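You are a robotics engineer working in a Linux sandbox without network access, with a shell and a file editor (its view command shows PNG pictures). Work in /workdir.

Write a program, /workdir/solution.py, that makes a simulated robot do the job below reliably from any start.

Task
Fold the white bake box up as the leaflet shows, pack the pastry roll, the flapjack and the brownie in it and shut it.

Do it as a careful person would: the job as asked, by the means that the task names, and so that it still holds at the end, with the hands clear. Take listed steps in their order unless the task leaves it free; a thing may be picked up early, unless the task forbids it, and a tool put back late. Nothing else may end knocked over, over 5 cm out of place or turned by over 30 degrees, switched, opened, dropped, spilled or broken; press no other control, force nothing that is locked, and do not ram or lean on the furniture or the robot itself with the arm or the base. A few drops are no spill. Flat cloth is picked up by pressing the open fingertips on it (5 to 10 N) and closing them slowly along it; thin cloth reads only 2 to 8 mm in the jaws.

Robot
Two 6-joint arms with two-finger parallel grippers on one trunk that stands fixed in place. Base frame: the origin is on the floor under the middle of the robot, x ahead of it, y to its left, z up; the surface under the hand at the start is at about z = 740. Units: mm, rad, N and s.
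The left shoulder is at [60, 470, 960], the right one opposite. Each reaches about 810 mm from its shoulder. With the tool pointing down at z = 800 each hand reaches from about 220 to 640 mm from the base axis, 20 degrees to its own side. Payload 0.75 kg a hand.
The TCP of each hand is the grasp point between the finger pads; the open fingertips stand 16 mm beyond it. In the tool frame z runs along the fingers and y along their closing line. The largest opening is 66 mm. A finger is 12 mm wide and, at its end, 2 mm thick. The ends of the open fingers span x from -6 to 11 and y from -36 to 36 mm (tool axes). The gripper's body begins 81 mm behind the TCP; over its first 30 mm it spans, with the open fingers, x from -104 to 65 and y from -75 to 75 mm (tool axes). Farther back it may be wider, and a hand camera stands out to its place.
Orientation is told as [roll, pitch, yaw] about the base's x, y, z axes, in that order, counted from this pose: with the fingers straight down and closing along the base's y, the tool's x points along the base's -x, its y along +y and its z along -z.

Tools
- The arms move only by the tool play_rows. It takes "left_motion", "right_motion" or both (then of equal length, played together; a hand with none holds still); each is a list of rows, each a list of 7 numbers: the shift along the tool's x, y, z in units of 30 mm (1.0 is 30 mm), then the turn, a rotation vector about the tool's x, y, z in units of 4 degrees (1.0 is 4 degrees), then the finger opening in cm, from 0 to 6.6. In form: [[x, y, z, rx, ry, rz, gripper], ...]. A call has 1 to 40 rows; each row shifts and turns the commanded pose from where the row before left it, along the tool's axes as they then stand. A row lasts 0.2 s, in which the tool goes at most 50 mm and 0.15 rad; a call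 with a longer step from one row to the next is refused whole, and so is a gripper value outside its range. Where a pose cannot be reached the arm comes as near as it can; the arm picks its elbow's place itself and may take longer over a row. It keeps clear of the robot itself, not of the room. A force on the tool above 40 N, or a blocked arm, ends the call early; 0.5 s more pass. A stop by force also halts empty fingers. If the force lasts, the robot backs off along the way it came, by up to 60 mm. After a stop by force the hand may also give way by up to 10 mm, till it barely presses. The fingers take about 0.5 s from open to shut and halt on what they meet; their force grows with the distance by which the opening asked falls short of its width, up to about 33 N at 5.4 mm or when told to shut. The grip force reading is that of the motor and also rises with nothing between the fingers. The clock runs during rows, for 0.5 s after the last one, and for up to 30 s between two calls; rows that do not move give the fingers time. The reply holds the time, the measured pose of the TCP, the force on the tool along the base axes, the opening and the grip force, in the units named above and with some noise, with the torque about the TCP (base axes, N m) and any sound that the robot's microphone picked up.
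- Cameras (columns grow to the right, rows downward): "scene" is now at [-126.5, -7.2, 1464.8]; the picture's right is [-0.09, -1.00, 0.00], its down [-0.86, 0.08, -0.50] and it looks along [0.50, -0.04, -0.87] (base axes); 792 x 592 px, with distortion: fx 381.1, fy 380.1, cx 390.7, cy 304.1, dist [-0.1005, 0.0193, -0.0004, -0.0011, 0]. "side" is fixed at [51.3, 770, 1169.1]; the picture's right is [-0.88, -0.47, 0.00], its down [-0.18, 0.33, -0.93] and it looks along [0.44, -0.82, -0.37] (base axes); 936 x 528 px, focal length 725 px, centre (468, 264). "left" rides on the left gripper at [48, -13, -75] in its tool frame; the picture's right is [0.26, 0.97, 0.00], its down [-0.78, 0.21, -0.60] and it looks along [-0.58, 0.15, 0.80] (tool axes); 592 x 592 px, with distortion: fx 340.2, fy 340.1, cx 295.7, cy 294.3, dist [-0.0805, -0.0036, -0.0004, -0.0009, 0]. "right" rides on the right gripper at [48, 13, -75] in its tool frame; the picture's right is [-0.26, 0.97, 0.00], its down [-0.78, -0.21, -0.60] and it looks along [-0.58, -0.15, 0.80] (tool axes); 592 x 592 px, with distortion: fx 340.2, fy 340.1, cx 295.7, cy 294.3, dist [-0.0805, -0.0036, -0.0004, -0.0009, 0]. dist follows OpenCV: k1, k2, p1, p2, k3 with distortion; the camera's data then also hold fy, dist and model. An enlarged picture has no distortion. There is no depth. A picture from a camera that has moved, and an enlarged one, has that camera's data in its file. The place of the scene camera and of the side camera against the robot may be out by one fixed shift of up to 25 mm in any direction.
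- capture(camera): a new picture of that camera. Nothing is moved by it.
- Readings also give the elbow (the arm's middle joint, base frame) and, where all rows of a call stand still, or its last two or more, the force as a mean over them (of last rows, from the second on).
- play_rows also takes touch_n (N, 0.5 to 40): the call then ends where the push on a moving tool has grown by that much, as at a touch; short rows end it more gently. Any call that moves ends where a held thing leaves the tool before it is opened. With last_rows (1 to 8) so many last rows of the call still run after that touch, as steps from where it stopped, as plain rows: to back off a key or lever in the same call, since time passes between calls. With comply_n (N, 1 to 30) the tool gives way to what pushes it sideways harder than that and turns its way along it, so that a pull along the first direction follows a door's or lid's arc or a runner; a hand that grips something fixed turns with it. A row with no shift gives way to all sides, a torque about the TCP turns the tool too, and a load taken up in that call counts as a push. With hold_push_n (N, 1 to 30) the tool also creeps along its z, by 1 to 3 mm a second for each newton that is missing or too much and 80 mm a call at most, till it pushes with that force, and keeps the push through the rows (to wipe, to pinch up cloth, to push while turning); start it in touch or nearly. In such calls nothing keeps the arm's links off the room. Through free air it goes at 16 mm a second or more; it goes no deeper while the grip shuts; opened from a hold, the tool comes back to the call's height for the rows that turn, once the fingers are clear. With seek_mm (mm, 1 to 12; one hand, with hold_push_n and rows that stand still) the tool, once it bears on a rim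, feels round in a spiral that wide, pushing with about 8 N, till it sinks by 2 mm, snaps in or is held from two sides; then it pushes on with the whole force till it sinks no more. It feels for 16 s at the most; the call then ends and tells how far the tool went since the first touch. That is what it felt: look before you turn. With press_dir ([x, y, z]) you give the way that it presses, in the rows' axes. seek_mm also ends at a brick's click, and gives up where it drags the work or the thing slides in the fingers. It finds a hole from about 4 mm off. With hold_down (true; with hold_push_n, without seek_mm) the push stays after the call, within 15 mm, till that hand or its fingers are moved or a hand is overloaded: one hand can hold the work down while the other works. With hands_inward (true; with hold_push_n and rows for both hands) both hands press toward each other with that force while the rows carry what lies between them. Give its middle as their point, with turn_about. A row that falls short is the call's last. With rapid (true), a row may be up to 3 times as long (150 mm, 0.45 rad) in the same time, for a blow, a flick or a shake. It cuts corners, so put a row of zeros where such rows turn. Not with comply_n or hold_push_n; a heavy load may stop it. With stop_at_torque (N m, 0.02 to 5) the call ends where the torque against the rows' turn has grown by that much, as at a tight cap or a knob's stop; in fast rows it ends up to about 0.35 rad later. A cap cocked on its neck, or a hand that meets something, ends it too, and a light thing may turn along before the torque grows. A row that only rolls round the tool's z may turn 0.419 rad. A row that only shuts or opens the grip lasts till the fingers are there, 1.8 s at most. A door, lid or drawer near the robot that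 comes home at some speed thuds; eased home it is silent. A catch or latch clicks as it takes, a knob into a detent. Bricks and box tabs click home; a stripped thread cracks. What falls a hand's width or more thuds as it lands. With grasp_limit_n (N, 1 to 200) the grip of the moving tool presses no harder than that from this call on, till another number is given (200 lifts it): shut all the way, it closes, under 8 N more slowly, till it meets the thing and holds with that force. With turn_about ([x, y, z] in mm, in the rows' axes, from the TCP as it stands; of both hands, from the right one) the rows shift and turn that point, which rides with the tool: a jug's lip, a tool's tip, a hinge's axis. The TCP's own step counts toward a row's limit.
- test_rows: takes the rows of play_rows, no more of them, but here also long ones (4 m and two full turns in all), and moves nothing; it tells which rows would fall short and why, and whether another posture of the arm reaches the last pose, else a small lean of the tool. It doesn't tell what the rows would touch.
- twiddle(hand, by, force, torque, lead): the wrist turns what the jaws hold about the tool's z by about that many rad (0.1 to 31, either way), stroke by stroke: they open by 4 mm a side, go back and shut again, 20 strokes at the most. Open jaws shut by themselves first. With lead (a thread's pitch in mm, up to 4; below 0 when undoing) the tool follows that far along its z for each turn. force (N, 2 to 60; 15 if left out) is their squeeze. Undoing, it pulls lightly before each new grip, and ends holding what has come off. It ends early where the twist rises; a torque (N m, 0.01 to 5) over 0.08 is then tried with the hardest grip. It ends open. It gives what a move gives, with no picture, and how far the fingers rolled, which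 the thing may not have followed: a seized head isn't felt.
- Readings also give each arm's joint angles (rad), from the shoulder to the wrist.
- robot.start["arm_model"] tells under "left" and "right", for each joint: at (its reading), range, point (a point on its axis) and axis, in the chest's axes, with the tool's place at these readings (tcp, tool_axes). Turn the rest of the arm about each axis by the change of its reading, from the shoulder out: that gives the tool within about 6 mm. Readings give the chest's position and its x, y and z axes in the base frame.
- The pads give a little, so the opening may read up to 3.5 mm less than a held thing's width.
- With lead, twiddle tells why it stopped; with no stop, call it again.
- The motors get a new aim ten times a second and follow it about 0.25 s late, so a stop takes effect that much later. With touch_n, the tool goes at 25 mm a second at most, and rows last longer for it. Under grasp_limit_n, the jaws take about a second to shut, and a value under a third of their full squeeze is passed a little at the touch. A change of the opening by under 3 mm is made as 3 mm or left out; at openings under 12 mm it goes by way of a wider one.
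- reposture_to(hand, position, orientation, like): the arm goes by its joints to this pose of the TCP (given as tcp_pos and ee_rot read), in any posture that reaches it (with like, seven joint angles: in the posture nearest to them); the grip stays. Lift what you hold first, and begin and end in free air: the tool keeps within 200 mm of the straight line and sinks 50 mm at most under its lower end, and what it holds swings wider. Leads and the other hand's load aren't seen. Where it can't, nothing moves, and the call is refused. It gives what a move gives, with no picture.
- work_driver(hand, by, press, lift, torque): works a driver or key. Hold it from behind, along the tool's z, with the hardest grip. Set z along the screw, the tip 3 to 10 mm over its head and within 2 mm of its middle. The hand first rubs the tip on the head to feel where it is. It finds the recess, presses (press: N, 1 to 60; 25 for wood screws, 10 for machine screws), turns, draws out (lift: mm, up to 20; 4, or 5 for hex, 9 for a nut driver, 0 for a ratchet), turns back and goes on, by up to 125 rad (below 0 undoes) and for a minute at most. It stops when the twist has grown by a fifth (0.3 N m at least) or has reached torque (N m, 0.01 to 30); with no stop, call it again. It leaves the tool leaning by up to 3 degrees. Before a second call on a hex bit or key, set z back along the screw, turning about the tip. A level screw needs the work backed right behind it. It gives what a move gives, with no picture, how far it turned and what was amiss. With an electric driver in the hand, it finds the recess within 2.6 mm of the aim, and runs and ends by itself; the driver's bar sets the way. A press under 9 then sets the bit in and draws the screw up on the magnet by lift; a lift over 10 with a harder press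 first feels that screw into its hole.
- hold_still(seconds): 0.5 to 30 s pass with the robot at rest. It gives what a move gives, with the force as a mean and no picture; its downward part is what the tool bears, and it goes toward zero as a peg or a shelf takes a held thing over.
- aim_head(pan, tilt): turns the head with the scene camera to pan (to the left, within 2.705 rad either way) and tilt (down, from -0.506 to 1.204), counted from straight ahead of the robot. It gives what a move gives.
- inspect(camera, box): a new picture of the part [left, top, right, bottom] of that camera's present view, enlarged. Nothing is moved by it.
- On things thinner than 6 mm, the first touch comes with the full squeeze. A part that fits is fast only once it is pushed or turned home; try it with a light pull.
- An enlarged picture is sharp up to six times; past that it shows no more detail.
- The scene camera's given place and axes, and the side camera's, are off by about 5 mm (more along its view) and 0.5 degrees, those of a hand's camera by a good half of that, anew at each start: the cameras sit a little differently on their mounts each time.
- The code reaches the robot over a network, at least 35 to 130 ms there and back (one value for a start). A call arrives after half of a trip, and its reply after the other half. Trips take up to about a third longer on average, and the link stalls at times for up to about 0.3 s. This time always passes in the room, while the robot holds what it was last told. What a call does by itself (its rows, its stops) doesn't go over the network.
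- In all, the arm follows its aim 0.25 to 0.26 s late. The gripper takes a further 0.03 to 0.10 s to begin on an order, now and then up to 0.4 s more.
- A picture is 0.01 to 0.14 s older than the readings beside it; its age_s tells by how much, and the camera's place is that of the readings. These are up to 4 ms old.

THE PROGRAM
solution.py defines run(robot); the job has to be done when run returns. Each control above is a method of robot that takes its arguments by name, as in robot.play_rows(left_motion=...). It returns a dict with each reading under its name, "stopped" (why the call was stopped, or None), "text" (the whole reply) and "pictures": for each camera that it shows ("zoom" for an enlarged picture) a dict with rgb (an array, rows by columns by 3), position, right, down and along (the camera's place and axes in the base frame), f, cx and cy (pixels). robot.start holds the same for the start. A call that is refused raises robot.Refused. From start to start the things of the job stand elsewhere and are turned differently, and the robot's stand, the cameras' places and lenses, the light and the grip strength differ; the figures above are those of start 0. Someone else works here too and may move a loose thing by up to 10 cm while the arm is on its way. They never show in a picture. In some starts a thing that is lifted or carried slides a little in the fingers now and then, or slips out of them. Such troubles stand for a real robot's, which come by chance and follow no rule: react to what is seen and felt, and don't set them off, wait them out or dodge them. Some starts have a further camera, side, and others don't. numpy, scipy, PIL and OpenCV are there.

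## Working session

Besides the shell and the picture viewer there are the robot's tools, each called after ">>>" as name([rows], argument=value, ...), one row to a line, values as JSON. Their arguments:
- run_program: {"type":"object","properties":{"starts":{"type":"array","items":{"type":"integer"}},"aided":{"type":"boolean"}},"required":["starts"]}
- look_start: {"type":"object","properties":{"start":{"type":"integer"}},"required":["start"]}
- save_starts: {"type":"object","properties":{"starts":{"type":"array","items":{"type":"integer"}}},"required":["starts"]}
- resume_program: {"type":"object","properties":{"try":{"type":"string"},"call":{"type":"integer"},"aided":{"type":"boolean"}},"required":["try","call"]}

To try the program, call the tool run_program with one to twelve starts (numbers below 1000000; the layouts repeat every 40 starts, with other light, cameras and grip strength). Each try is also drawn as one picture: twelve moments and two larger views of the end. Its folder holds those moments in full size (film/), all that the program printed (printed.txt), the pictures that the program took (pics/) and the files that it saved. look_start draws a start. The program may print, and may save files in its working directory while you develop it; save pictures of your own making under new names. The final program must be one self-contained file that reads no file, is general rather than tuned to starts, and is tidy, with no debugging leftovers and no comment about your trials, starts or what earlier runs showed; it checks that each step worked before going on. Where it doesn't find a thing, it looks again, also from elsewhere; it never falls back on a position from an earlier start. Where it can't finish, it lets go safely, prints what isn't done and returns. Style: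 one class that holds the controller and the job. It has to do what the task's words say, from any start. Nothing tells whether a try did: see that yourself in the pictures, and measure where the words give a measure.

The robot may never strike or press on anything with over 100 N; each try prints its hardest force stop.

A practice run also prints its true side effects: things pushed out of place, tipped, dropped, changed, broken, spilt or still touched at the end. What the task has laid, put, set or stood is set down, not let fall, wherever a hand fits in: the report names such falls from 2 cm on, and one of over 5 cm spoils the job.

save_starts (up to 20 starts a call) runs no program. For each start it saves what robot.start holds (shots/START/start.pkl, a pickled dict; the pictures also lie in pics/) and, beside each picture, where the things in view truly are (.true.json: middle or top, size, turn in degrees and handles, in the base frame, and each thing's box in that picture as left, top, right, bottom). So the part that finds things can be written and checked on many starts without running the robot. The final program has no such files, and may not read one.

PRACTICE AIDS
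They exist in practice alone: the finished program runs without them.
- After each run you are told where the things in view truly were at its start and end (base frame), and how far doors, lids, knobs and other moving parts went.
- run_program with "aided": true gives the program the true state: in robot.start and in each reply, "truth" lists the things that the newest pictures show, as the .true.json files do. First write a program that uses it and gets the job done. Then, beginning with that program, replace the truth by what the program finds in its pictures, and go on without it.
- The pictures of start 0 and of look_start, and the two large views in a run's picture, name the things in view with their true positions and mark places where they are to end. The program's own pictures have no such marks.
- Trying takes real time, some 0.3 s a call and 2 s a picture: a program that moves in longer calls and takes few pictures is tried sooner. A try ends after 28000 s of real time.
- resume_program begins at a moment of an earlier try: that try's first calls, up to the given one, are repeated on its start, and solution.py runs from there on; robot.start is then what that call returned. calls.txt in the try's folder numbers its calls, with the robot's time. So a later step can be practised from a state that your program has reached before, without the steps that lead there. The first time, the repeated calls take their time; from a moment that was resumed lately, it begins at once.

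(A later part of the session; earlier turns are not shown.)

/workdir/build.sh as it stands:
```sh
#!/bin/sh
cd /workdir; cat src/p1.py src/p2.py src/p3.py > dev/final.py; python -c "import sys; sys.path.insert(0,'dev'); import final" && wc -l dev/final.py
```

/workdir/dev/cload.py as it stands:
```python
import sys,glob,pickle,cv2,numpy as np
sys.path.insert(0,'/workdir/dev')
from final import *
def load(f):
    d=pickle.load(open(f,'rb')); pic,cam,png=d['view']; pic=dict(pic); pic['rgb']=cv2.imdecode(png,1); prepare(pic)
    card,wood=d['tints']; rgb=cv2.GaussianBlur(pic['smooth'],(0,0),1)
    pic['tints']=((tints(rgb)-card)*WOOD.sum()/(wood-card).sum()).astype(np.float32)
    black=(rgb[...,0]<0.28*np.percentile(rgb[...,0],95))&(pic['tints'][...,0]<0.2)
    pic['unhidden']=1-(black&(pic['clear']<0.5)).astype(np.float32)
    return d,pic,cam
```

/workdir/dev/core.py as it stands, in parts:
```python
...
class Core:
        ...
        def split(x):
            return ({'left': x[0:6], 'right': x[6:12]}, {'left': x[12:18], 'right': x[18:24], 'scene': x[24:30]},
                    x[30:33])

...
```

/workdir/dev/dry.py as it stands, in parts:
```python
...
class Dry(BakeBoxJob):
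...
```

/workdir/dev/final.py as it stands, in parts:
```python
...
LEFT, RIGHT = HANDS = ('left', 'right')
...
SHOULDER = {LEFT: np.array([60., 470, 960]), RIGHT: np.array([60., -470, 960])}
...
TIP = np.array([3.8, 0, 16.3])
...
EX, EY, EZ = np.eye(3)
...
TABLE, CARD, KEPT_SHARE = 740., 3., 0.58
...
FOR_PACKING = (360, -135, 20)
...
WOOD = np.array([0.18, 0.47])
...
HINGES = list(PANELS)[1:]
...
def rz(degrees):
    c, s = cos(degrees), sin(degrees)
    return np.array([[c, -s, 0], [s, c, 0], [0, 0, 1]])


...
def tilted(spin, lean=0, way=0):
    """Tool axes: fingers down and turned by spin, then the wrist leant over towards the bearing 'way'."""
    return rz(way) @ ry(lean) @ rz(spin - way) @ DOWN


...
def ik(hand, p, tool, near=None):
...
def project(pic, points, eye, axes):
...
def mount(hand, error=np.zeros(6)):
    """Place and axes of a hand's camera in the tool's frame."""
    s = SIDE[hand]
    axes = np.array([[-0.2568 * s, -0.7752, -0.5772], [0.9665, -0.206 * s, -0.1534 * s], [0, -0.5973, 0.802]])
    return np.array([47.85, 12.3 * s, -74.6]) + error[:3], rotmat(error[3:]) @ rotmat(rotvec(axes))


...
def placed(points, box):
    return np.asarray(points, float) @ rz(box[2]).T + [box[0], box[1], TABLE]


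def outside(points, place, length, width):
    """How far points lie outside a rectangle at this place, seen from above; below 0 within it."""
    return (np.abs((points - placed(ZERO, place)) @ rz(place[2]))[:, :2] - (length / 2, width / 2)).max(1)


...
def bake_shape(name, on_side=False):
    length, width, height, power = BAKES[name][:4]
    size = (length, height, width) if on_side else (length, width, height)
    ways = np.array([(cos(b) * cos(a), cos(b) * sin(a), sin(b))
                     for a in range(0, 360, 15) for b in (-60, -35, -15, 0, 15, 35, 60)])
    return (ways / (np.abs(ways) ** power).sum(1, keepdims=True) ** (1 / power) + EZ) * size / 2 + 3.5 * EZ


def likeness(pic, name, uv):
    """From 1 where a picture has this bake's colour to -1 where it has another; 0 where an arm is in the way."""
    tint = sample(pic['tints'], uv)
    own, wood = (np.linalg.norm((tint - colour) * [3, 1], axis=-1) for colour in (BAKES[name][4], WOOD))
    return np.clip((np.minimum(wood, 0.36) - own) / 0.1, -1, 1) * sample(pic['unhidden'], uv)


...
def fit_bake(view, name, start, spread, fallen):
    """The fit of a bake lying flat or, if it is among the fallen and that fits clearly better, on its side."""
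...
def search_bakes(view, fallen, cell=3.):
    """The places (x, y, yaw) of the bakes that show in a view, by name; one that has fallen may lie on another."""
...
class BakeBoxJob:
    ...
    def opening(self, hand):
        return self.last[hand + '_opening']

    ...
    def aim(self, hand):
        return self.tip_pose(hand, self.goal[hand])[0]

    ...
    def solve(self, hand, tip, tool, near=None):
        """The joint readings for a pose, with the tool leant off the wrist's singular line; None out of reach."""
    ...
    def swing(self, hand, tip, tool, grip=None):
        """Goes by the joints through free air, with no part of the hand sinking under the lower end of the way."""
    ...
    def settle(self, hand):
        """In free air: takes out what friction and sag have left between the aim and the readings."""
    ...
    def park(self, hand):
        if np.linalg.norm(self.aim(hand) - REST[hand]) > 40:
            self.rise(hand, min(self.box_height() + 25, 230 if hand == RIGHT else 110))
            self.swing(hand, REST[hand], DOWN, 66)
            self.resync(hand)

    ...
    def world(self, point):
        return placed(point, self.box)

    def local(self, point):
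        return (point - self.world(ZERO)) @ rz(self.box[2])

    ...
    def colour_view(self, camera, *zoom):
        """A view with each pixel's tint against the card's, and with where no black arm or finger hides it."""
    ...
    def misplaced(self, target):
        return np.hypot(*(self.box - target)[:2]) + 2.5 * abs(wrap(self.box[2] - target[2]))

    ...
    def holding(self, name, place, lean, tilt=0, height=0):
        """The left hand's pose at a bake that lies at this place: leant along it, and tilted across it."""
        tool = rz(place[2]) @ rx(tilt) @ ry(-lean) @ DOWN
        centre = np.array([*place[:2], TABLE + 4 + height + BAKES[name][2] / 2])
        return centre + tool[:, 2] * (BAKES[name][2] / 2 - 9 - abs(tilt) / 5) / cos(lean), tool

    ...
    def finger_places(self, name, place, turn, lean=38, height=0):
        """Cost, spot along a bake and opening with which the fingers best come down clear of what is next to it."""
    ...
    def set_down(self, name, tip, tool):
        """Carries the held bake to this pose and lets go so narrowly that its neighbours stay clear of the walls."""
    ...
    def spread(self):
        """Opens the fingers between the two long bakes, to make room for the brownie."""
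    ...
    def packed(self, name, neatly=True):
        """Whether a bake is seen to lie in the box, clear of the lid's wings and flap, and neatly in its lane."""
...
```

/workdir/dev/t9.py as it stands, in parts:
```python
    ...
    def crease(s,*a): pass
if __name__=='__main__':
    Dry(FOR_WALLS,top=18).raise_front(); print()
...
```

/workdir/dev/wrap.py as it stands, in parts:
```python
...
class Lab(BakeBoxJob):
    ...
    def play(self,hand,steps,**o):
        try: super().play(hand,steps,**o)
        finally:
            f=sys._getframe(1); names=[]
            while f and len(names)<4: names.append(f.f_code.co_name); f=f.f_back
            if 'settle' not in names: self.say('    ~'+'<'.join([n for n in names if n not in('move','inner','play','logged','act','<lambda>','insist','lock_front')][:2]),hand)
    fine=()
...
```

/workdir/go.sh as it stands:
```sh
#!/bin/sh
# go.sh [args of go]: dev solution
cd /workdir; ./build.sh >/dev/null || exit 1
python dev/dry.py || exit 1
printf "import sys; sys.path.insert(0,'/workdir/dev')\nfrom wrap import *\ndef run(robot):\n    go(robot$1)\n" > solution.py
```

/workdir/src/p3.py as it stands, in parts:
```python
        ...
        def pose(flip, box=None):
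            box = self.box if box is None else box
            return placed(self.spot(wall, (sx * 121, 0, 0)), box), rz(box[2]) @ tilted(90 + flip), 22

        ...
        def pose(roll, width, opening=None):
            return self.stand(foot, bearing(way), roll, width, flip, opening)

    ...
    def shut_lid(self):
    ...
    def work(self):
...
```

View /workdir/runs/096_start3/film.png

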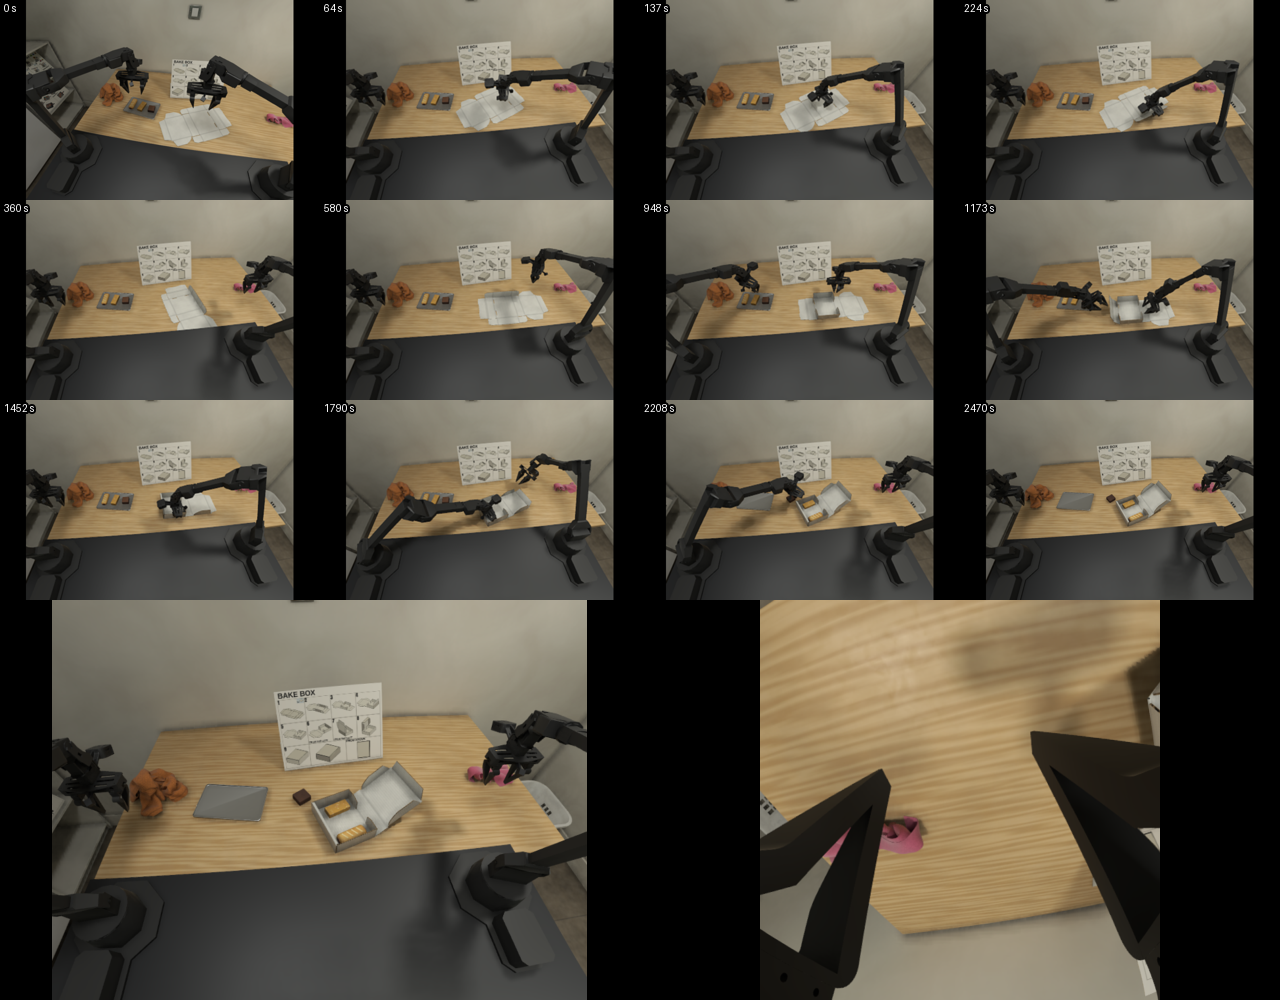

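```bash
cd /workdir && cat > /tmp/a.py <<'E'
import sys; sys.path.insert(0,'/workdir/dev')
from cload import *
ims=[]
for c in (939,974):
    d,pic,cam=load(f'runs/096_start3/colour{c}.pkl')
    print(c,{k:(np.round(v,2).tolist() if k in('f','cx','cy','position') else None) for k,v in pic.items() if k in('f','cx','cy','position')},pic['rgb'].shape,np.round(cam[0]))
    print(search_bakes((pic,cam),{'brownie'}))
    ims.append(pic['rgb'][...,::-1])
    if c==974:
        for st in ([440,0,0],[470,-20,0],[450,20,45]):
            print(fit_bake((pic,cam),'brownie',np.array(st,float),8,{'brownie'}))
cv2.imwrite('pics/a.png',np.hstack(ims))
E
python /tmp/a.py; sed -n 960,980p runs/096_start3/calls.txt | cut -c1-200
```

```text
939 {'position': [-114.3, -9.2, 1477.5], 'f': 873.7, 'cx': 542.2, 'cy': 283.8} (588, 792, 3) [-123.    4. 1470.]
{'pastry roll': array([ 318.22156783, -148.99984101,  108.47697435]), 'flapjack': array([ 399.98405324, -131.80657567,  114.21833947]), 'brownie': array([477.92645792, 177.45126447,   4.55517364])}
974 {'position': [-114.3, -9.2, 1477.5], 'f': 873.7, 'cx': 542.2, 'cy': 283.8} (588, 792, 3) [-123.    4. 1470.]
{'pastry roll': array([ 301.30110798, -155.12929451,  110.29343824]), 'flapjack': array([ 413.20041898, -125.48763124,  111.00173936]), 'brownie': array([676.2957295 , 519.44542302,  42.02840521])}
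(array([460.20575138, -10.17135915,   5.22382524]), np.float64(0.44011079549806825), array([0.29063493, 0.45875868], dtype=float32))
(array([461.32460832, -12.01077359,   5.60658545]), np.float64(0.4407075342319524), array([0.29160815, 0.4677031 ], dtype=float32))
(array([454.31346073,   1.97715562,  48.85483273]), np.float64(0.4016948584855745), array([0.29918772, 0.4944536 ], dtype=float32))
960 2190.7 s play_rows
961 2198.1 s play_rows
962 2199.9 s play_rows
963 2204.7 s play_rows
964 2205.5 s reposture_to
965 2206.5 s play_rows
966 2207.3 s reposture_to
967 2208.3 s play_rows
968 2209.6 s play_rows
969 2217.2 s play_rows
970 2224.8 s play_rows
971 2228.0 s play_rows
972 2228.8 s reposture_to
973 2228.9 s inspect
974 2229.2 s inspect
975 2229.9 s inspect
976 2238.2 s play_rows
977 2245.8 s play_rows
978 2251.4 s play_rows
979 2252.8 s play_rows
980 2253.8 s play_rows
```

View /workdir/pics/a.png

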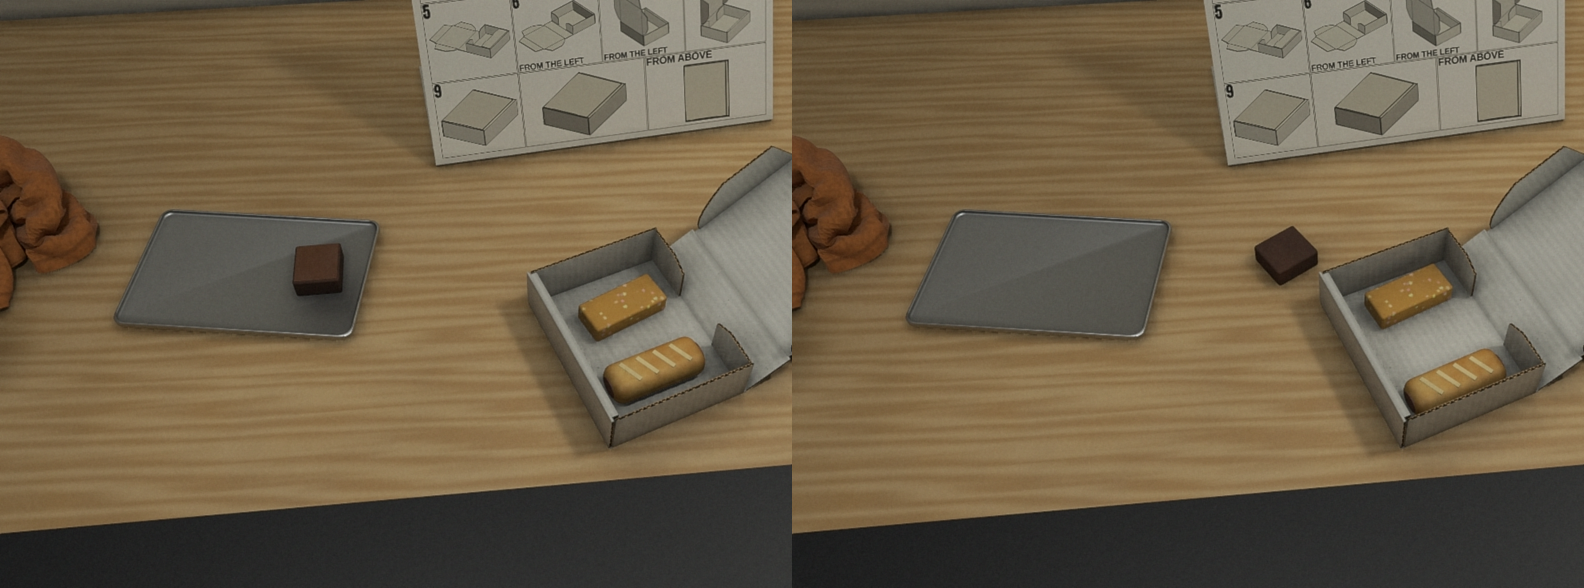

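```bash
cd /workdir && cat > /tmp/a.py <<'E'
import sys; sys.path.insert(0,'/workdir/dev')
from cload import *
d,pic,cam=load(f'runs/096_start3/colour974.pkl')
T=pic['tints']; S=pic['smooth']; lv=np.percentile(S[...,0],95)
for n,(u,v) in dict(under=(495,248),side=(505,272),wood=(400,400),shadow=(520,330),cloth=(30,200),clothdark=(20,250),deck=(600,560)).items():
    t=T[v-4:v+5,u-4:u+5].reshape(-1,2); print(n,np.round(t.mean(0),2),np.round(t.std(0),2),np.round(S[v-4:v+5,u-4:u+5].mean((0,1))),round(S[v-4:v+5,u-4:u+5,0].mean()/lv,2),pic['unhidden'][v-4:v+5,u-4:u+5].mean())
d,pic2,cam=load(f'runs/096_start3/colour939.pkl')
T=pic2['tints']; S=pic2['smooth']
for n,(u,v) in dict(top=(318,262),side=(318,289)).items():
    t=T[v-2:v+3,u-4:u+5].reshape(-1,2); print(n,np.round(t.mean(0),2),np.round(t.std(0),2),np.round(S[v-2:v+3,u-4:u+5].mean((0,1))),round(S[v-2:v+3,u-4:u+5,0].mean()/lv,2))
uv=np.stack(np.meshgrid(np.arange(792),np.arange(588)),-1).astype(float)
L=likeness(pic,'brownie',uv); cv2.imwrite('pics/a.png',((L+1)*127).astype(np.uint8))
print(project(pic,np.array([460,-10,757.]),*cam))
E
python /tmp/a.py
```

```text
under [0.27 0.38] [0.01 0.02] [55. 40. 33.] 0.36 1.0
side [0.3  0.56] [0.05 0.04] [40. 29. 19.] 0.26 1.0
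wood [0.16 0.44] [0.01 0.03] [146. 122.  85.] 0.96 1.0
shadow [0.15 0.41] [0.   0.01] [112.  94.  67.] 0.73 1.0
cloth [0.49 1.07] [0.01 0.02] [78. 46. 22.] 0.52 1.0
clothdark [0.5  1.06] [0.04 0.05] [71. 41. 20.] 0.47 1.0
deck [-0.02 -0.07] [0.01 0.01] [47. 48. 46.] 0.31 1.0
top [0.35 0.58] [0.01 0.02] [70. 48. 34.] 0.46
side [0.29 0.44] [0.02 0.04] [24. 17. 13.] 0.16
[499.16418508 267.8949454 ]
```

View /workdir/pics/a.png

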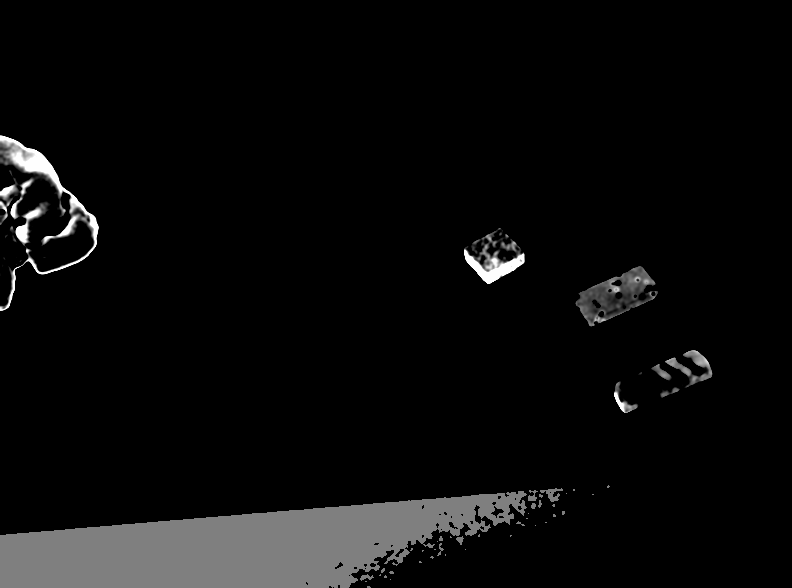

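```bash
cd /workdir && cp -r src src_096 && cp dev/final.py dev/final_096.py && cat > /tmp/e.py <<'E'
import sys; sys.path.insert(0,'dev'); from sub import sub
sub('p1',"""FOR_PACKING = (360, -135, 20)
""","""FOR_PACKING = (360, -135, 20)
CLEAR_OF_BAKE = (360, -180, 20)
""")
sub('p1',"""# Name: length, width, height, squareness, colour (log red/green and red/blue against the card's), place in the box.
BAKES = {
    'pastry roll': (100, 40, 28, 4, (0.24, 0.75), (-40, -5, 0)),
    'flapjack': (85, 38, 22, 14, (0.28, 0.93), (40, -5, 0)),
    'brownie': (52, 48, 24, 14, (0.37, 0.61), (2, -13, 0)),
}""","""# Name: length, width, height, squareness, colours (log red/green and red/blue against the card's), place in the box.
BAKES = {
    'pastry roll': (100, 40, 28, 4, [(0.24, 0.75)], (-40, -5, 0)),
    'flapjack': (85, 38, 22, 14, [(0.28, 0.93)], (40, -5, 0)),
    'brownie': (52, 48, 24, 14, [(0.37, 0.61), (0.29, 0.41)], (2, -13, 0)),
}""")
sub('p1','''def likeness(pic, name, uv):''','''def off_colour(tint, colours):
    return np.min([np.linalg.norm((tint - colour) * [3, 1], axis=-1) for colour in colours], 0)


def likeness(pic, name, uv):''')
sub('p1',"""    own, wood = (np.linalg.norm((tint - colour) * [3, 1], axis=-1) for colour in (BAKES[name][4], WOOD))
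""","""    own, wood = off_colour(tint, BAKES[name][4]), off_colour(tint, [WOOD])
""")
sub('p1','''def search_bakes(view, fallen, cell=3.):
    """The places (x, y, yaw) of the bakes that show in a view, by name; one that has fallen may lie on another."""''',
'''def search_bakes(view, fallen, last, cell=3.):
    """The places (x, y, yaw) of the bakes that show in a view, by name, each near its last place if that is given."""''')
sub('p1',"for name, (length, width, _, _, colour, _) in BAKES.items():","for name, (length, width, _, _, colours, _) in BAKES.items():")
sub('p1',"""        best, fits = np.max(matches, 0), [(None, 0.)]
""","""        best, fits = np.max(matches, 0), [(None, 0.)]
        if name in last:
            best[np.linalg.norm(grid[..., :2] - last[name][:2], axis=-1) > 170] = -np.inf
""")
sub('p1',"mark - min(np.linalg.norm((tint - colour) * [6, 2]), 1.5) - 0.7","mark - min(2 * off_colour(tint, colours), 1.5) - 0.7")
sub('p2','''    def find_bakes(self, wanted):
        self.park(LEFT)
        for zoom in ((np.array([450, 90, TABLE]), 400), (np.array([430, -100, TABLE]), 450), ()):
            found = search_bakes(self.colour_view('scene', *zoom), self.fallen)
            self.bakes.update(found)
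            if wanted in found:
                return
        raise RuntimeError(f'the {wanted} is not to be seen')
''','''    def table_views(self):
        """Views of the table, each taken only when it is asked for: the scene camera's, then the left hand's."""
        self.park(LEFT)
        for zoom in ((np.array([450, 90, TABLE]), 400), (np.array([430, -100, TABLE]), 450), ()):
            yield self.colour_view('scene', *zoom)
        for x, y, spin in ((400, 40, -100), (340, 200, -15)):
            self.swing(LEFT, np.array([x, y, TABLE + 190]), tilted(spin), 66)
            self.settle(LEFT)
            view = self.colour_view(LEFT)
            self.park(LEFT)
            yield view

    def find_bakes(self, wanted):
        """Looks for the bakes till the wanted one is seen: first near where they last were, then anywhere."""
        for last in (self.bakes, {}):
            for view in self.table_views():
                found = search_bakes(view, self.fallen, last)
                self.bakes.update(found)
                if wanted in found:
                    return
        raise RuntimeError(f'the {wanted} is not to be seen')
''')
sub('p2',"""            self.fallen.add(carrying)
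""","""            self.fallen.add(carrying)
            self.bakes[carrying] = np.r_[self.aim(LEFT)[:2], self.bakes[carrying][2]]
""")
sub('p3','''    def in_box(self, place):''','''    def lane(self, name, along=0):
        """The place in the box for a bake's middle, or for the spot that far along it."""
        return np.r_[self.world(BAKES[name][5] - along * EY)[:2], self.box[2] - 90]

    def in_box(self, place):''')
sub('p3','''        options = []
        for turn in range(0, 360, 90 if name == 'brownie' else 180):
            crowding, spot, _ = self.finger_places(name, place, turn)
            for skew, lean, tilt in itertools.product(range(-30, 31, 10), (30, 38, 45), range(-24, 25, 6)):''',
'''        lane, options = self.lane(name, 10), []
        leans = [lean for lean in (30, 38, 45) if self.solve(LEFT, *self.holding(name, lane, lean)) is not None]
        for turn in range(0, 360, 90 if name == 'brownie' else 180):
            crowding, spot, _ = self.finger_places(name, place, turn)
            for skew, lean, tilt in itertools.product(range(-30, 31, 10), leans, range(-24, 25, 6)):''')
sub('p3','''            lane = self.world(BAKES[name][5] - (spot - place) @ rz(place[2] + turn)[:, 0] * EY)
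            self.set_down(name, *self.holding(name, (*lane[:2], self.box[2] - 90), lean))
''','''            lane = self.lane(name, (spot - place) @ rz(place[2] + turn)[:, 0])
            self.set_down(name, *self.holding(name, lane, lean))
''')
sub('p3','''        self.carrying = None
        width = self.opening(LEFT)''','''        self.carrying, self.bakes[name] = None, self.lane(name)
        width = self.opening(LEFT)''')
sub('p3','''        def act():
            self.place(FOR_PACKING, 25)
            if name == 'brownie' and not self.packed(name, False):
                self.spread()
''','''        """Packs a bake; from one that has fallen next to the box, the box is first drawn away."""
        def act():
            place = self.bakes[name]
            beside = outside(placed(bake_shape(name), place), FOR_PACKING, 180, 145).min() < 25
            station = CLEAR_OF_BAKE if beside and name in self.fallen and not self.in_box(place) else FOR_PACKING
            if self.misplaced(station) > 25:
                return self.place(station)
            if name == 'brownie' and name not in self.fallen and not self.packed(name, False):
                self.spread()
''')
E
python /tmp/e.py && ./go.sh "" ; cat > /tmp/r.py <<'E'
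import sys; sys.path.insert(0,'/workdir/dev')
from final import *
class J(BakeBoxJob):
    def __init__(s): s.offset={h:np.zeros(6) for h in HANDS}; s.bakes={}; s.box=np.array(FOR_PACKING,float)
j=J()
for box in (FOR_PACKING,(358,-137,18),(366,-140,19),(364,-143,16),(372,-149,19),CLEAR_OF_BAKE,(366,-188,18)):
    j.box=np.array(box,float); s=str(box)
    for n in BAKES:
        s+=' | '+n[:2]
        for lean in (30,38,45):
            tip,tool=j.holding(n,j.lane(n,10),lean); q=j.solve(LEFT,tip,tool)
            s+=f' {np.linalg.norm(tip-216*tool[:,2]-SHOULDER[LEFT]):.0f}'+('' if q is not None else 'X')
    print(s)
for x,y,spin in ((400,40,-100),(340,200,-15)):
    tip,tool=np.array([x,y,TABLE+190.]),tilted(spin); q=j.solve(LEFT,tip,tool); print(None if q is None else np.round(q,2))
    at,ax=mount(LEFT); eye=tip-tool@TIP+tool@at; d=(tool@ax)[:,2]; print(np.round(eye),np.round(eye+d*(TABLE-eye[2])/d[2]))
E
python /tmp/r.py; python dev/nominal.py
```

```text
dry (388, -37, 4) 642 calls
dry (444, -196, -156) 671 calls
(360, -135, 20) | pa 582 559 542 | fl 591 568 550 | br 593X 570 552
(358, -137, 18) | pa 582 559 542 | fl 594X 571 553 | br 595X 571 554
(366, -140, 19) | pa 589 566 549 | fl 599X 576 559 | br 601X 577 560
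(364, -143, 16) | pa 589 566 549 | fl 604X 581 564 | br 603X 580 563
(372, -149, 19) | pa 599X 576 559 | fl 610X 587 570 | br 611X 588 571
(360, -180, 20) | pa 624X 601X 584 | fl 630X 606X 589X | br 633X 610X 592X
(366, -188, 18) | pa 632X 609X 592X | fl 642X 618X 601X | br 644X 620X 603X
[ 0.91  0.76  0.77 -0.    1.61 -0.84]
[ 396.   86. 1021.] [ 413. -123.  740.]
[ 0.76  0.17  1.74 -0.    1.23  0.5 ]
[ 294.  200. 1021.] [503. 199. 740.]
0 brownie [ 401.  275. -102.] crowd 0.0 along 0 open 66 (90, 45, 0) (90, 30, 0) gap 263
1 brownie [509. 145.  56.] crowd 0.0 along 0 open 66 (270, 38, 0) (270, 30, 0) gap 122
2 brownie [581. 147.  56.] crowd 0.0 along 0 open 66 (270, 38, 0) (270, 30, 0) gap 178
3 brownie [483. 185.  -2.] crowd 0.0 along 0 open 66 (0, 38, 0) (0, 30, 0) gap 153
4 brownie [426. 145. -64.] crowd 0.0 along 0 open 66 (0, 38, 0) (0, 30, 0) gap 138
5 brownie [294. 160. -67.] crowd 0.0 along 0 open 66 (270, 38, 0) (0, 30, -6) gap 198
6 brownie [472. 234.  84.] crowd 0.0 along 0 open 66 (270, 38, 0) (270, 30, 0) gap 201
7 brownie [495. 262. 118.] crowd 0.0 along 0 open 66 (180, 38, 0) (180, 30, 0) gap 224
8 brownie [ 323.  310. -109.] crowd 0.0 along 0 open 66 (90, 38, 0) (90, 30, 0) gap 322
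9 brownie [475. 253. 168.] crowd 0.0 along 0 open 66 (180, 38, 0) (180, 30, 0) gap 217
10 brownie [547. 144.  25.] crowd 0.0 along 0 open 66 (270, 38, 0) (270, 30, 0) gap 151
11 brownie [470. 192.  36.] crowd 0.0 along 0 open 66 (270, 38, 0) (270, 30, 0) gap 165
12 brownie [320. 205. -94.] crowd 0.0 along 0 open 66 (90, 38, 0) (90, 30, 0) gap 226
13 brownie [ 379.  226. -101.] crowd 0.0 along 0 open 66 (90, 38, 0) (90, 30, 0) gap 224
14 brownie [ 374.  292. -143.] crowd 0.0 along 0 open 66 (180, 38, 0) (90, 30, 0) gap 292
15 brownie [484. 178.   6.] crowd 0.0 along 0 open 66 (0, 38, 0) (0, 30, 0) gap 149
16 brownie [429. 260. -72.] crowd 0.0 along 0 open 66 (0, 38, 0) (0, 30, 0) gap 246
17 brownie [413.  53.  -1.] crowd 0.0 along 0 open 66 (270, 38, 0) (270, 30, 0) gap 53
18 brownie [387.  76. -57.] crowd 0.0 along 0 open 66 (0, 38, 0) (0, 30, 0) gap 84
19 brownie [333.  74. -25.] crowd 0.0 along 0 open 66 (0, 38, 0) (0, 30, 0) gap 96
20 brownie [555. 326. 144.] crowd 0.0 along 0 open 66 (180, 38, 0) (180, 30, 0) gap 258
21 brownie [ 400.  237. -147.] crowd 0.0 along 0 open 66 (90, 38, 0) (90, 30, 0) gap 233
22 brownie [426.  52.  17.] crowd 0.0 along 0 open 66 (270, 38, 0) (270, 30, 0) gap 53
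23 brownie [461. 159. 136.] crowd 0.0 along 0 open 66 (180, 38, 0) (180, 30, 0) gap 134
24 brownie [317. 298. -71.] crowd 0.0 along 0 open 66 (0, 38, -6) (0, 30, 0) gap 320
25 brownie [509. 176. -99.] crowd 0.0 along 0 open 66 (90, 38, 0) (90, 30, 0) gap 143
26 brownie [532. 243. 117.] crowd 0.0 along 0 open 66 (180, 38, 0) (180, 30, 0) gap 193
27 brownie [300.  67. -72.] crowd 0.0 along 0 open 66 (0, 38, 0) (0, 30, 0) gap 108
28 brownie [492. 290.  68.] crowd 0.0 along 0 open 66 (270, 38, 0) (270, 30, 0) gap 245
29 brownie [ 360.  179. -108.] crowd 0.0 along 0 open 66 (90, 38, 0) (90, 30, 0) gap 186
30 brownie [465.  62.  70.] crowd 0.0 along 0 open 66 (270, 38, 0) (270, 30, 0) gap 56
31 brownie [294. 139. -11.] crowd 0.0 along 0 open 66 (270, 38, 0) (270, 30, 0) gap 172
34 brownie [457. 177. -82.] crowd 0.0 along 0 open 66 (90, 38, 0) (90, 30, 0) gap 156
35 brownie [504. 186. -21.] crowd 0.0 along 0 open 66 (0, 38, 0) (0, 30, 0) gap 149
36 brownie [483. 291. 171.] crowd 0.0 along 0 open 66 (180, 38, 0) (180, 30, 0) gap 251
37 brownie [565. 311. 128.] crowd 0.0 along 0 open 66 (180, 38, 0) (180, 30, 0) gap 243
38 brownie [493. 269.  55.] crowd 0.0 along 0 open 66 (270, 38, 0) (270, 30, 0) gap 226
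time 0.05794024467468262 gaps [26. 26. 26. 26. 26. 26. 26. 26. 26. 26.]
```

```bash
cd /workdir && grep -l "cannot reach" runs/0[89]*/printed.txt | head -20; grep -h "cannot reach\|cannot follow" runs/08[5-9]*/printed.txt runs/09*/printed.txt | head -20
cat > /tmp/e.py <<'E'
import sys; sys.path.insert(0,'dev'); from sub import sub
sub('p1',"CLEAR_OF_BAKE = (360, -180, 20)","CLEAR_OF_BAKE = (358, -168, 20)")
sub('p3',"lane, options = self.lane(name, 10), []","lane, options = self.lane(name, 3), []")
sub('p3','''            station = CLEAR_OF_BAKE if beside and name in self.fallen and not self.in_box(place) else FOR_PACKING
            if self.misplaced(station) > 25:
                return self.place(station)
''','''            beside &= name in self.fallen and not self.in_box(place)
            station, tolerance = (CLEAR_OF_BAKE, 12) if beside else (FOR_PACKING, 25)
            if self.misplaced(station) > tolerance:
                return self.place(station)
''')
E
python /tmp/e.py && ./go.sh "" ; sed -i 's/lane(n,10)/lane(n,3)/; s/(366,-188,18)/(363,-178,20),(372,-156,20)/' /tmp/r.py; python /tmp/r.py | head -8; python dev/nominal.py
```

```text
runs/082_start65/printed.txt
runs/096_start12/printed.txt
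[894] trying again, as the left hand cannot reach [ 342. -170.  753.]
dry (388, -37, 4) 642 calls
dry (444, -196, -156) 671 calls
(360, -135, 20) | pa 575 552 535 | fl 584 561 543 | br 586 563 546
(358, -137, 18) | pa 575 552 535 | fl 587 564 547 | br 588 565 547
(366, -140, 19) | pa 582 559 542 | fl 592X 569 552 | br 594X 571 553
(364, -143, 16) | pa 582 559 542 | fl 597X 575 558 | br 596X 573 556
(372, -149, 19) | pa 592X 569 552 | fl 603X 580 563 | br 605X 581 564
(358, -168, 20) | pa 605X 582 565 | fl 611X 588 570 | br 615X 591X 574
(363, -178, 20) | pa 616X 593X 576 | fl 623X 599X 582 | br 626X 603X 585X
(372, -156, 20) | pa 599X 576 559 | fl 608X 585 568 | br 610X 587 570
time 0.0865163803100586 gaps [26. 26. 26. 26. 26. 26. 26. 26. 26. 26.]
```

```bash
cd /workdir && cat dev/dry.py; cat runs/082_start65/printed.txt | head
```

```text
"""Runs every step without a robot, to catch slips of the pen and poses out of reach."""
import sys,traceback; sys.path.insert(0,'/workdir/dev')
from final import *
import final
class Dry(BakeBoxJob):
    def __init__(s,box):
        s.offset={h:np.zeros(6) for h in HANDS}
        q={h:s.solve(h,REST[h],DOWN) for h in HANDS}; s.q=q
        class R: start={'right_finger_force':5,'left_finger_force':5,'time':0,'right_contact_force':[0,0,0]}; Refused=KeyError
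        super().__init__(R); s.box=np.array(box,float); s.troubles=(RuntimeError,); s.n=0; s.inbox=set()
        s.bakes={'pastry roll':np.array([545.,222,-106]),'flapjack':np.array([474.,248,-115]),'brownie':np.array([401.,275,-102])}
    def read_joints(s,h): return s.goal[h] if hasattr(s,'goal') else s.q[h]
    def call(s,name,**a): s.n+=1; return dict(stopped=None,text='')
    def opening(s,h): return 38 if s.carrying or sys._getframe(1).f_code.co_name=='put' else max(s.grip[h],3)
    def look(s,*a,**k): return True
    def choose(s,g): s.angle.update(g[0])
    def find_blank(s): pass
    def calibrate(s,*h): pass
    def colour_view(s,*a): return None
    def find_bakes(s,n): pass
    def sight_bake(s,n,h): return 2,s.bakes[n],0
    def put(s,n): super().put(n); s.bakes[n]=np.array([*s.world(BAKES[n][5])[:2],s.box[2]-90])
    def bear_down(s,*a): r=super().bear_down(*a); s.clicked=True; return r
    def press_lid(s): super().press_lid()
final.fit_bake=lambda v,n,p,s:(p,2,0)
final.print=lambda t: None if t.startswith('done') else print(t)
for box in ((388,-37,4),(444,-196,-156)):
    j=Dry(box); j.work(); print('dry',box,j.n,'calls')
[773] trying again, as the left hand cannot reach [656. 127. 755.]
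[792] trying again, as the left hand cannot reach [656. 127. 755.]
[811] trying again, as the left hand cannot reach [656. 128. 755.]
[830] trying again, as the left hand cannot reach [656. 127. 755.]
[849] trying again, as the left hand cannot reach [656. 128. 755.]
[866] trying again, as the left hand cannot reach [656. 128. 755.]
[877] stopped, as 6 tries did not do it; not done: pack the pastry roll, pack the flapjack, pack the brownie, shut the lid
ended at step 15 call 881 time 2019.6
```

```bash
cd /workdir && cat > /tmp/e.py <<'E'
import sys; sys.path.insert(0,'dev'); from sub import sub
sub('p3',"self.pose((2, -16, 12), -90, 34, 90)","self.pose((2, -16, 12), -90, 38, 90)")
sub('p3',"else (FOR_PACKING, 25)","else (FOR_PACKING, 20)")
E
python /tmp/e.py && ./go.sh ""; grep -h " off " runs/09[56]*/log.txt | head -12
cat > dev/drymc.py <<'E'
"""Dry runs with the box anywhere within its tolerances."""
import sys,collections,traceback; sys.path.insert(0,'/workdir/dev')
src=open('/workdir/dev/dry.py').read().split('for box in')[0]; exec(src)
from multiprocessing import Pool
class MC(Dry):
    def jitter(s,target,tol):
        while True:
            d=s.rng.uniform(-1,1,3)*tol*[1,1,0.4]
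            if 0.6*tol<np.hypot(*d[:2])+2.5*abs(d[2])<tol-0.1: s.box=np.array(target,float)+d; return
    def place(s,target,tolerance=12):
        super().place(target,tolerance); s.jitter(target,tolerance)
    def pack(s,name): s.jitter(FOR_PACKING,20); super().pack(name)
    def insist(s,done,act,tries=4,measure=None):
        def logged():
            try: act()
            except RuntimeError as e:
                tb=[f.name for f in traceback.extract_tb(e.__traceback__)]
                s.errs.append(('<'.join([n for n in tb[::-1] if n not in('act','logged','<lambda>','insist')][:3]),str(e)[:22],np.round(s.box).tolist())); raise
        return super().insist(done,logged,tries,measure)
def one(k):
    rng=np.random.default_rng(k); j=MC((388,-37,4)); j.rng=rng; j.errs=[]; out=[]
    j.offset={h:np.radians(rng.normal(0,[0.6,0.6,0.6,2.5,1.5,2.5])) for h in HANDS}
    final.print=lambda t: out.append(t) if t.startswith('stopped') else None
    try: j.work()
    except Exception as e: out.append(repr(e))
    return j.errs,out
if __name__=='__main__':
    with Pool(4) as p: R=p.map(one,range(int(sys.argv[1])))
    C=collections.defaultdict(list)
    for k,(e,o) in enumerate(R):
        for x in e: C[x[:2]].append((k,x[2]))
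        if o: print(k,o[0][:150])
    for key,v in C.items(): print(key,len({k for k,_ in v}),'runs',[b for _,b in v][:5])
E
time python dev/drymc.py 120
```

```text
dry (388, -37, 4) 642 calls
dry (444, -196, -156) 671 calls
[44]    right off [0.4, 0.2, -0.2, -2.1, 0.4, -1.7] cam [3.7, -0.9, -3.0]
[137]    right off [1.1, 0.3, -0.3, -2.0, 0.5, -1.5] cam [3.8, -0.9, -3.1]
[137]    left off [1.0, 0.1, 0.1, -2.3, -0.0, -1.0] cam [-2.4, -3.5, 2.8]
[43]    right off [0.3, 0.2, -0.6, 1.6, 0.8, -1.7] cam [-2.1, 0.4, 3.4]
[127]    right off [-0.8, 0.3, -0.5, 1.5, 0.8, -1.9] cam [-2.2, 0.5, 3.4]
[127]    left off [0.2, -0.2, 0.4, 0.8, -1.9, -0.9] cam [0.0, 2.3, -1.2]
[48]    right off [1.3, 0.2, -0.4, -4.0, -1.9, 4.6] cam [2.5, 2.9, -1.7]
[144]    right off [2.0, 0.3, -0.4, -4.1, -2.1, 4.6] cam [2.4, 2.9, -1.8]
[144]    left off [-0.2, -0.1, 0.3, 0.6, -1.8, -1.8] cam [-1.2, -4.0, -1.3]
[41]    right off [-0.0, -0.1, 0.2, 0.6, 0.4, -3.4] cam [-2.4, 0.2, 4.5]
[119]    right off [-0.5, -0.0, 0.1, 0.7, 0.5, -3.4] cam [-2.4, 0.3, 4.6]
[119]    left off [1.2, 0.4, -0.3, -2.5, -0.7, -1.2] cam [-0.4, 2.9, 2.5]
('move<tuck_flap<shut_lid', 'the left hand cannot r') 30 runs [[359.0, -136.0, 27.0], [361.0, -129.0, 27.0], [361.0, -133.0, 26.0], [349.0, -150.0, 22.0], [361.0, -123.0, 22.0]]
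real	2m59.748s
user	5m48.071s
sys	0m0.168s
```

```bash
cd /workdir && cat > /tmp/m.py <<'E'
import sys,traceback; sys.path.insert(0,'/workdir/dev')
src=open('/workdir/dev/dry.py').read().split('for box in')[0]; exec(src)
from multiprocessing import Pool
def one(a):
    box,flap,off=a
    j=Dry(box); j.offset={h:np.radians(off) for h in HANDS}
    for n in HINGES: j.angle[n]=90.
    j.angle.update(back=32,lid=0,flap=flap)
    try: j.shut_lid(); return '.'
    except RuntimeError as e:
        tb=traceback.extract_tb(e.__traceback__); f=[f for f in tb if f.name in('tuck_flap','sweep_lid','leave_lid')][0]
        return (f.name,f.lineno,f.line[:60],str(e)[:50])
if __name__=='__main__':
  seen={}
  with Pool(4) as p:
    for off in ([0]*6,[0,0.5,0.5,0,2,0],[0,-0.5,-0.5,0,-2,0]):
      print(off)
      for y in (-115,-125,-135,-145,-155):
        s=f'{y} '
        for yaw in (12,16,18,20,22,24,28):
            R=p.map(one,[((x,y,yaw),54,off) for x in (340,350,360,370,380)])
            s+=f' {yaw}:'+''.join(r if r=='.' else str(seen.setdefault(r[:3],len(seen))) for r in R)
        print(s)
  print(seen)
E
time python /tmp/m.py
```

```text
[0, 0, 0, 0, 0, 0]
-115  12:..... 16:..... 18:..... 20:0.... 22:.000. 24:00000 28:00000
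-125  12:..... 16:..... 18:..... 20:00... 22:000.. 24:00000 28:00000
-135  12:..... 16:..... 18:..... 20:0.... 22:000.. 24:0000. 28:.0000
-145  12:..... 16:..... 18:..... 20:0.... 22:00... 24:000.. 28:....0
-155  12:..... 16:..... 18:..... 20:..... 22:0.... 24:00... 28:.....
[0, 0.5, 0.5, 0, 2, 0]
-115  12:..... 16:..... 18:..... 20:0.... 22:000.. 24:00.00 28:00000
-125  12:..... 16:..... 18:..... 20:0.... 22:.0... 24:00.0. 28:00000
-135  12:..... 16:..... 18:..... 20:..... 22:.0... 24:00.0. 28:00000
-145  12:..... 16:..... 18:..... 20:..... 22:0.... 24:000.. 28:...00
-155  12:..... 16:..... 18:..... 20:..... 22:0.... 24:00... 28:...00
[0, -0.5, -0.5, 0, -2, 0]
-115  12:..... 16:..... 18:..... 20:0.... 22:.000. 24:00.00 28:00000
-125  12:..... 16:..... 18:..... 20:00... 22:.00.. 24:00.00 28:00000
-135  12:..... 16:..... 18:..... 20:0.... 22:.0... 24:0000. 28:.000.
-145  12:..... 16:..... 18:..... 20:..... 22:000.. 24:000.. 28:....0
-155  12:..... 16:..... 18:..... 20:0.... 22:0.... 24:.0... 28:.....
{('tuck_flap', 1788, 'self.move(LEFT, (self.aim(LEFT) + 30 * ahead,), (tip + 70 * '): 0}
real	0m51.805s
user	1m24.850s
sys	0m0.371s
```

```bash
cd /workdir && cat > /tmp/m2.py <<'E'
import sys,traceback; sys.path.insert(0,'/workdir/dev')
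src=open('/workdir/dev/dry.py').read().split('for box in')[0]; exec(src)
class D(Dry):
    log=False
    def solve(s,h,tip,tool,near=None):
        q=super().solve(h,tip,tool,near)
        if s.log and h==LEFT:
            r=ik(h,tip-tool@TIP,tool,near); print(np.round(s.local(tip)),None if q is None else np.round(q,2),'' if q is not None else r)
        return q
    def tuck_flap(s,f): s.log=True; print('start',np.round(s.goal[LEFT],2)); super().tuck_flap(f); s.log=False
for box in ((360,-135,18),(355,-130,23)):
    j=D(box)
    for n in HINGES: j.angle[n]=90.
    j.angle.update(back=32,lid=0,flap=54)
    try: j.shut_lid()
    except RuntimeError as e: print(e)
E
python /tmp/m2.py
```

```text
start [ 1.03  0.71  1.69  2.03  0.18 -2.19]
[-0. 92. 40.] [ 1.03  0.68  1.76  2.17  0.21 -2.34] 
[ -0. 107.  40.] [ 1.02  0.65  1.83  2.28  0.23 -2.46] 
[ -0. 108.  46.] [ 1.03  0.63  1.82  2.23  0.19 -2.32] 
[ -0. 109.  52.] [ 1.03  0.61  1.82  2.12  0.16 -2.12] 
[ -0. 110.  58.] [ 1.02  0.59  1.82  1.88  0.16 -1.81] 
[ -0. 111.  63.] [ 1.02  0.58  1.79  1.29  0.16 -1.13] 
[ -0. 113.  69.] [ 1.04  0.56  1.77  0.65  0.15 -0.4 ] 
[ -0. 114.  75.] [1.06 0.54 1.76 0.33 0.16 0.02] 
[ -0. 115.  81.] [1.07 0.53 1.76 0.17 0.18 0.26] 
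[ -0. 116.  87.] [1.07 0.52 1.74 0.09 0.23 0.43] 
[ -0. 117.  93.] [1.07 0.51 1.72 0.04 0.29 0.55] 
[ -0. 118.  99.] [1.07 0.5  1.7  0.02 0.34 0.65] 
[ -0. 119. 105.] [1.07 0.49 1.68 0.02 0.4  0.74] 
[ -0. 120. 110.] [1.07 0.49 1.65 0.02 0.46 0.82] 
[ -0. 122. 116.] [1.07 0.48 1.62 0.02 0.52 0.9 ] 
[ -0. 123. 122.] [1.07 0.48 1.6  0.03 0.57 0.97] 
[ -0. 124. 128.] [1.06 0.48 1.57 0.04 0.63 1.04] 
[ -0. 125. 134.] [1.06 0.48 1.54 0.06 0.69 1.1 ] 
[ -0. 126. 140.] [1.05 0.48 1.51 0.07 0.74 1.17] 
[ -0. 127. 146.] [1.05 0.48 1.48 0.09 0.79 1.23] 
[ -0. 128. 152.] [1.04 0.48 1.45 0.11 0.85 1.3 ] 
[ -0. 111. 149.] [1.05 0.54 1.36 0.1  0.88 1.31] 
[ -0.  93. 147.] [1.05 0.6  1.26 0.09 0.91 1.32] 
[ -0.  76. 144.] [1.06 0.67 1.15 0.09 0.96 1.34] 
[ -0.  58. 142.] [1.07 0.74 1.03 0.08 1.01 1.35] 
[  0.  57. 137.] [1.07 0.75 1.03 0.08 1.   1.35] 
[ -0.  55. 132.] [1.07 0.76 1.02 0.08 0.99 1.35] 
[  0.  53. 128.] [1.07 0.77 1.02 0.08 0.99 1.35] 
[ -0.  51. 125.] [1.07 0.78 1.   0.08 0.99 1.35] 
[ -0.  49. 122.] [1.07 0.79 0.99 0.08 0.99 1.35] 
[ -0.  47. 119.] [1.07 0.81 0.97 0.08 0.99 1.35] 
[ -0.  44. 117.] [1.07 0.82 0.96 0.08 0.99 1.35] 
[ -0.  41. 115.] [1.07 0.84 0.93 0.08 1.   1.36] 
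[ -0.  38. 114.] [1.07 0.85 0.91 0.08 1.01 1.36] 
[ -0.  35. 113.] [1.07 0.87 0.88 0.08 1.02 1.36] 
[  0.  32. 112.] [1.08 0.89 0.85 0.08 1.04 1.36] 
[ -0.  34. 108.] [1.07 0.85 0.95 0.09 0.93 1.35] 
[  0.  36. 103.] [1.07 0.81 1.04 0.11 0.84 1.33] 
[ 0. 38. 99.] [1.07 0.79 1.13 0.13 0.75 1.3 ] 
[ 0. 40. 94.] [1.06 0.77 1.2  0.16 0.66 1.28] 
[ 0. 41. 90.] [1.06 0.75 1.26 0.2  0.58 1.24] 
[ 0. 43. 85.] [1.06 0.74 1.32 0.25 0.49 1.19] 
[ 0. 44. 80.] [1.05 0.73 1.37 0.31 0.42 1.12] 
[ 0. 45. 76.] [1.05 0.72 1.42 0.41 0.34 1.03] 
[ 0. 46. 71.] [1.05 0.72 1.46 0.55 0.27 0.88] 
[-0. 50. 76.] [1.04 0.7  1.49 0.56 0.27 0.87] 
[-0. 55. 81.] [1.04 0.68 1.51 0.56 0.27 0.87] 
[ 0. 59. 86.] [1.04 0.66 1.53 0.57 0.27 0.86] 
[ 0. 64. 91.] [1.04 0.63 1.56 0.57 0.27 0.85] 
[-0. 69. 97.] [1.04 0.61 1.58 0.57 0.27 0.85] 
[  0.  74. 103.] [1.03 0.59 1.6  0.57 0.28 0.85] 
[  0.  79. 108.] [1.03 0.56 1.62 0.58 0.28 0.84] 
start [ 1.07  0.69  1.75  2.58  0.19 -2.65]
[-0. 92. 40.] [ 1.07  0.66  1.82  2.66  0.23 -2.73] 
[  0. 107.  40.] [ 1.06  0.63  1.89  2.71  0.26 -2.79] 
[ -0. 108.  46.] [ 1.07  0.61  1.89  2.76  0.21 -2.75] 
[  0. 109.  52.] [ 1.08  0.59  1.88  2.81  0.16 -2.71] 
[  0. 110.  58.] [ 1.09  0.57  1.89  2.9   0.16 -2.72] 
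[ -0. 111.  63.] None [ 1.09902954  0.55204275  1.86165504  3.04830652  0.05114341 -2.7722778 ]
[ 0. 86. 48.] [ 1.07  0.65  1.8   2.59  0.2  -2.66] 
[ 1. 95. 56.] [ 1.06  0.62  1.84  2.59  0.21 -2.67] 
[  1. 104.  63.] [ 1.06  0.58  1.88  2.59  0.21 -2.67] 
[  1. 114.  71.] [ 1.06  0.54  1.92  2.58  0.21 -2.66] 
[  2. 123.  79.] [ 1.05  0.5   1.96  2.57  0.21 -2.65] 
the left hand cannot reach [305. -12. 892.]
```

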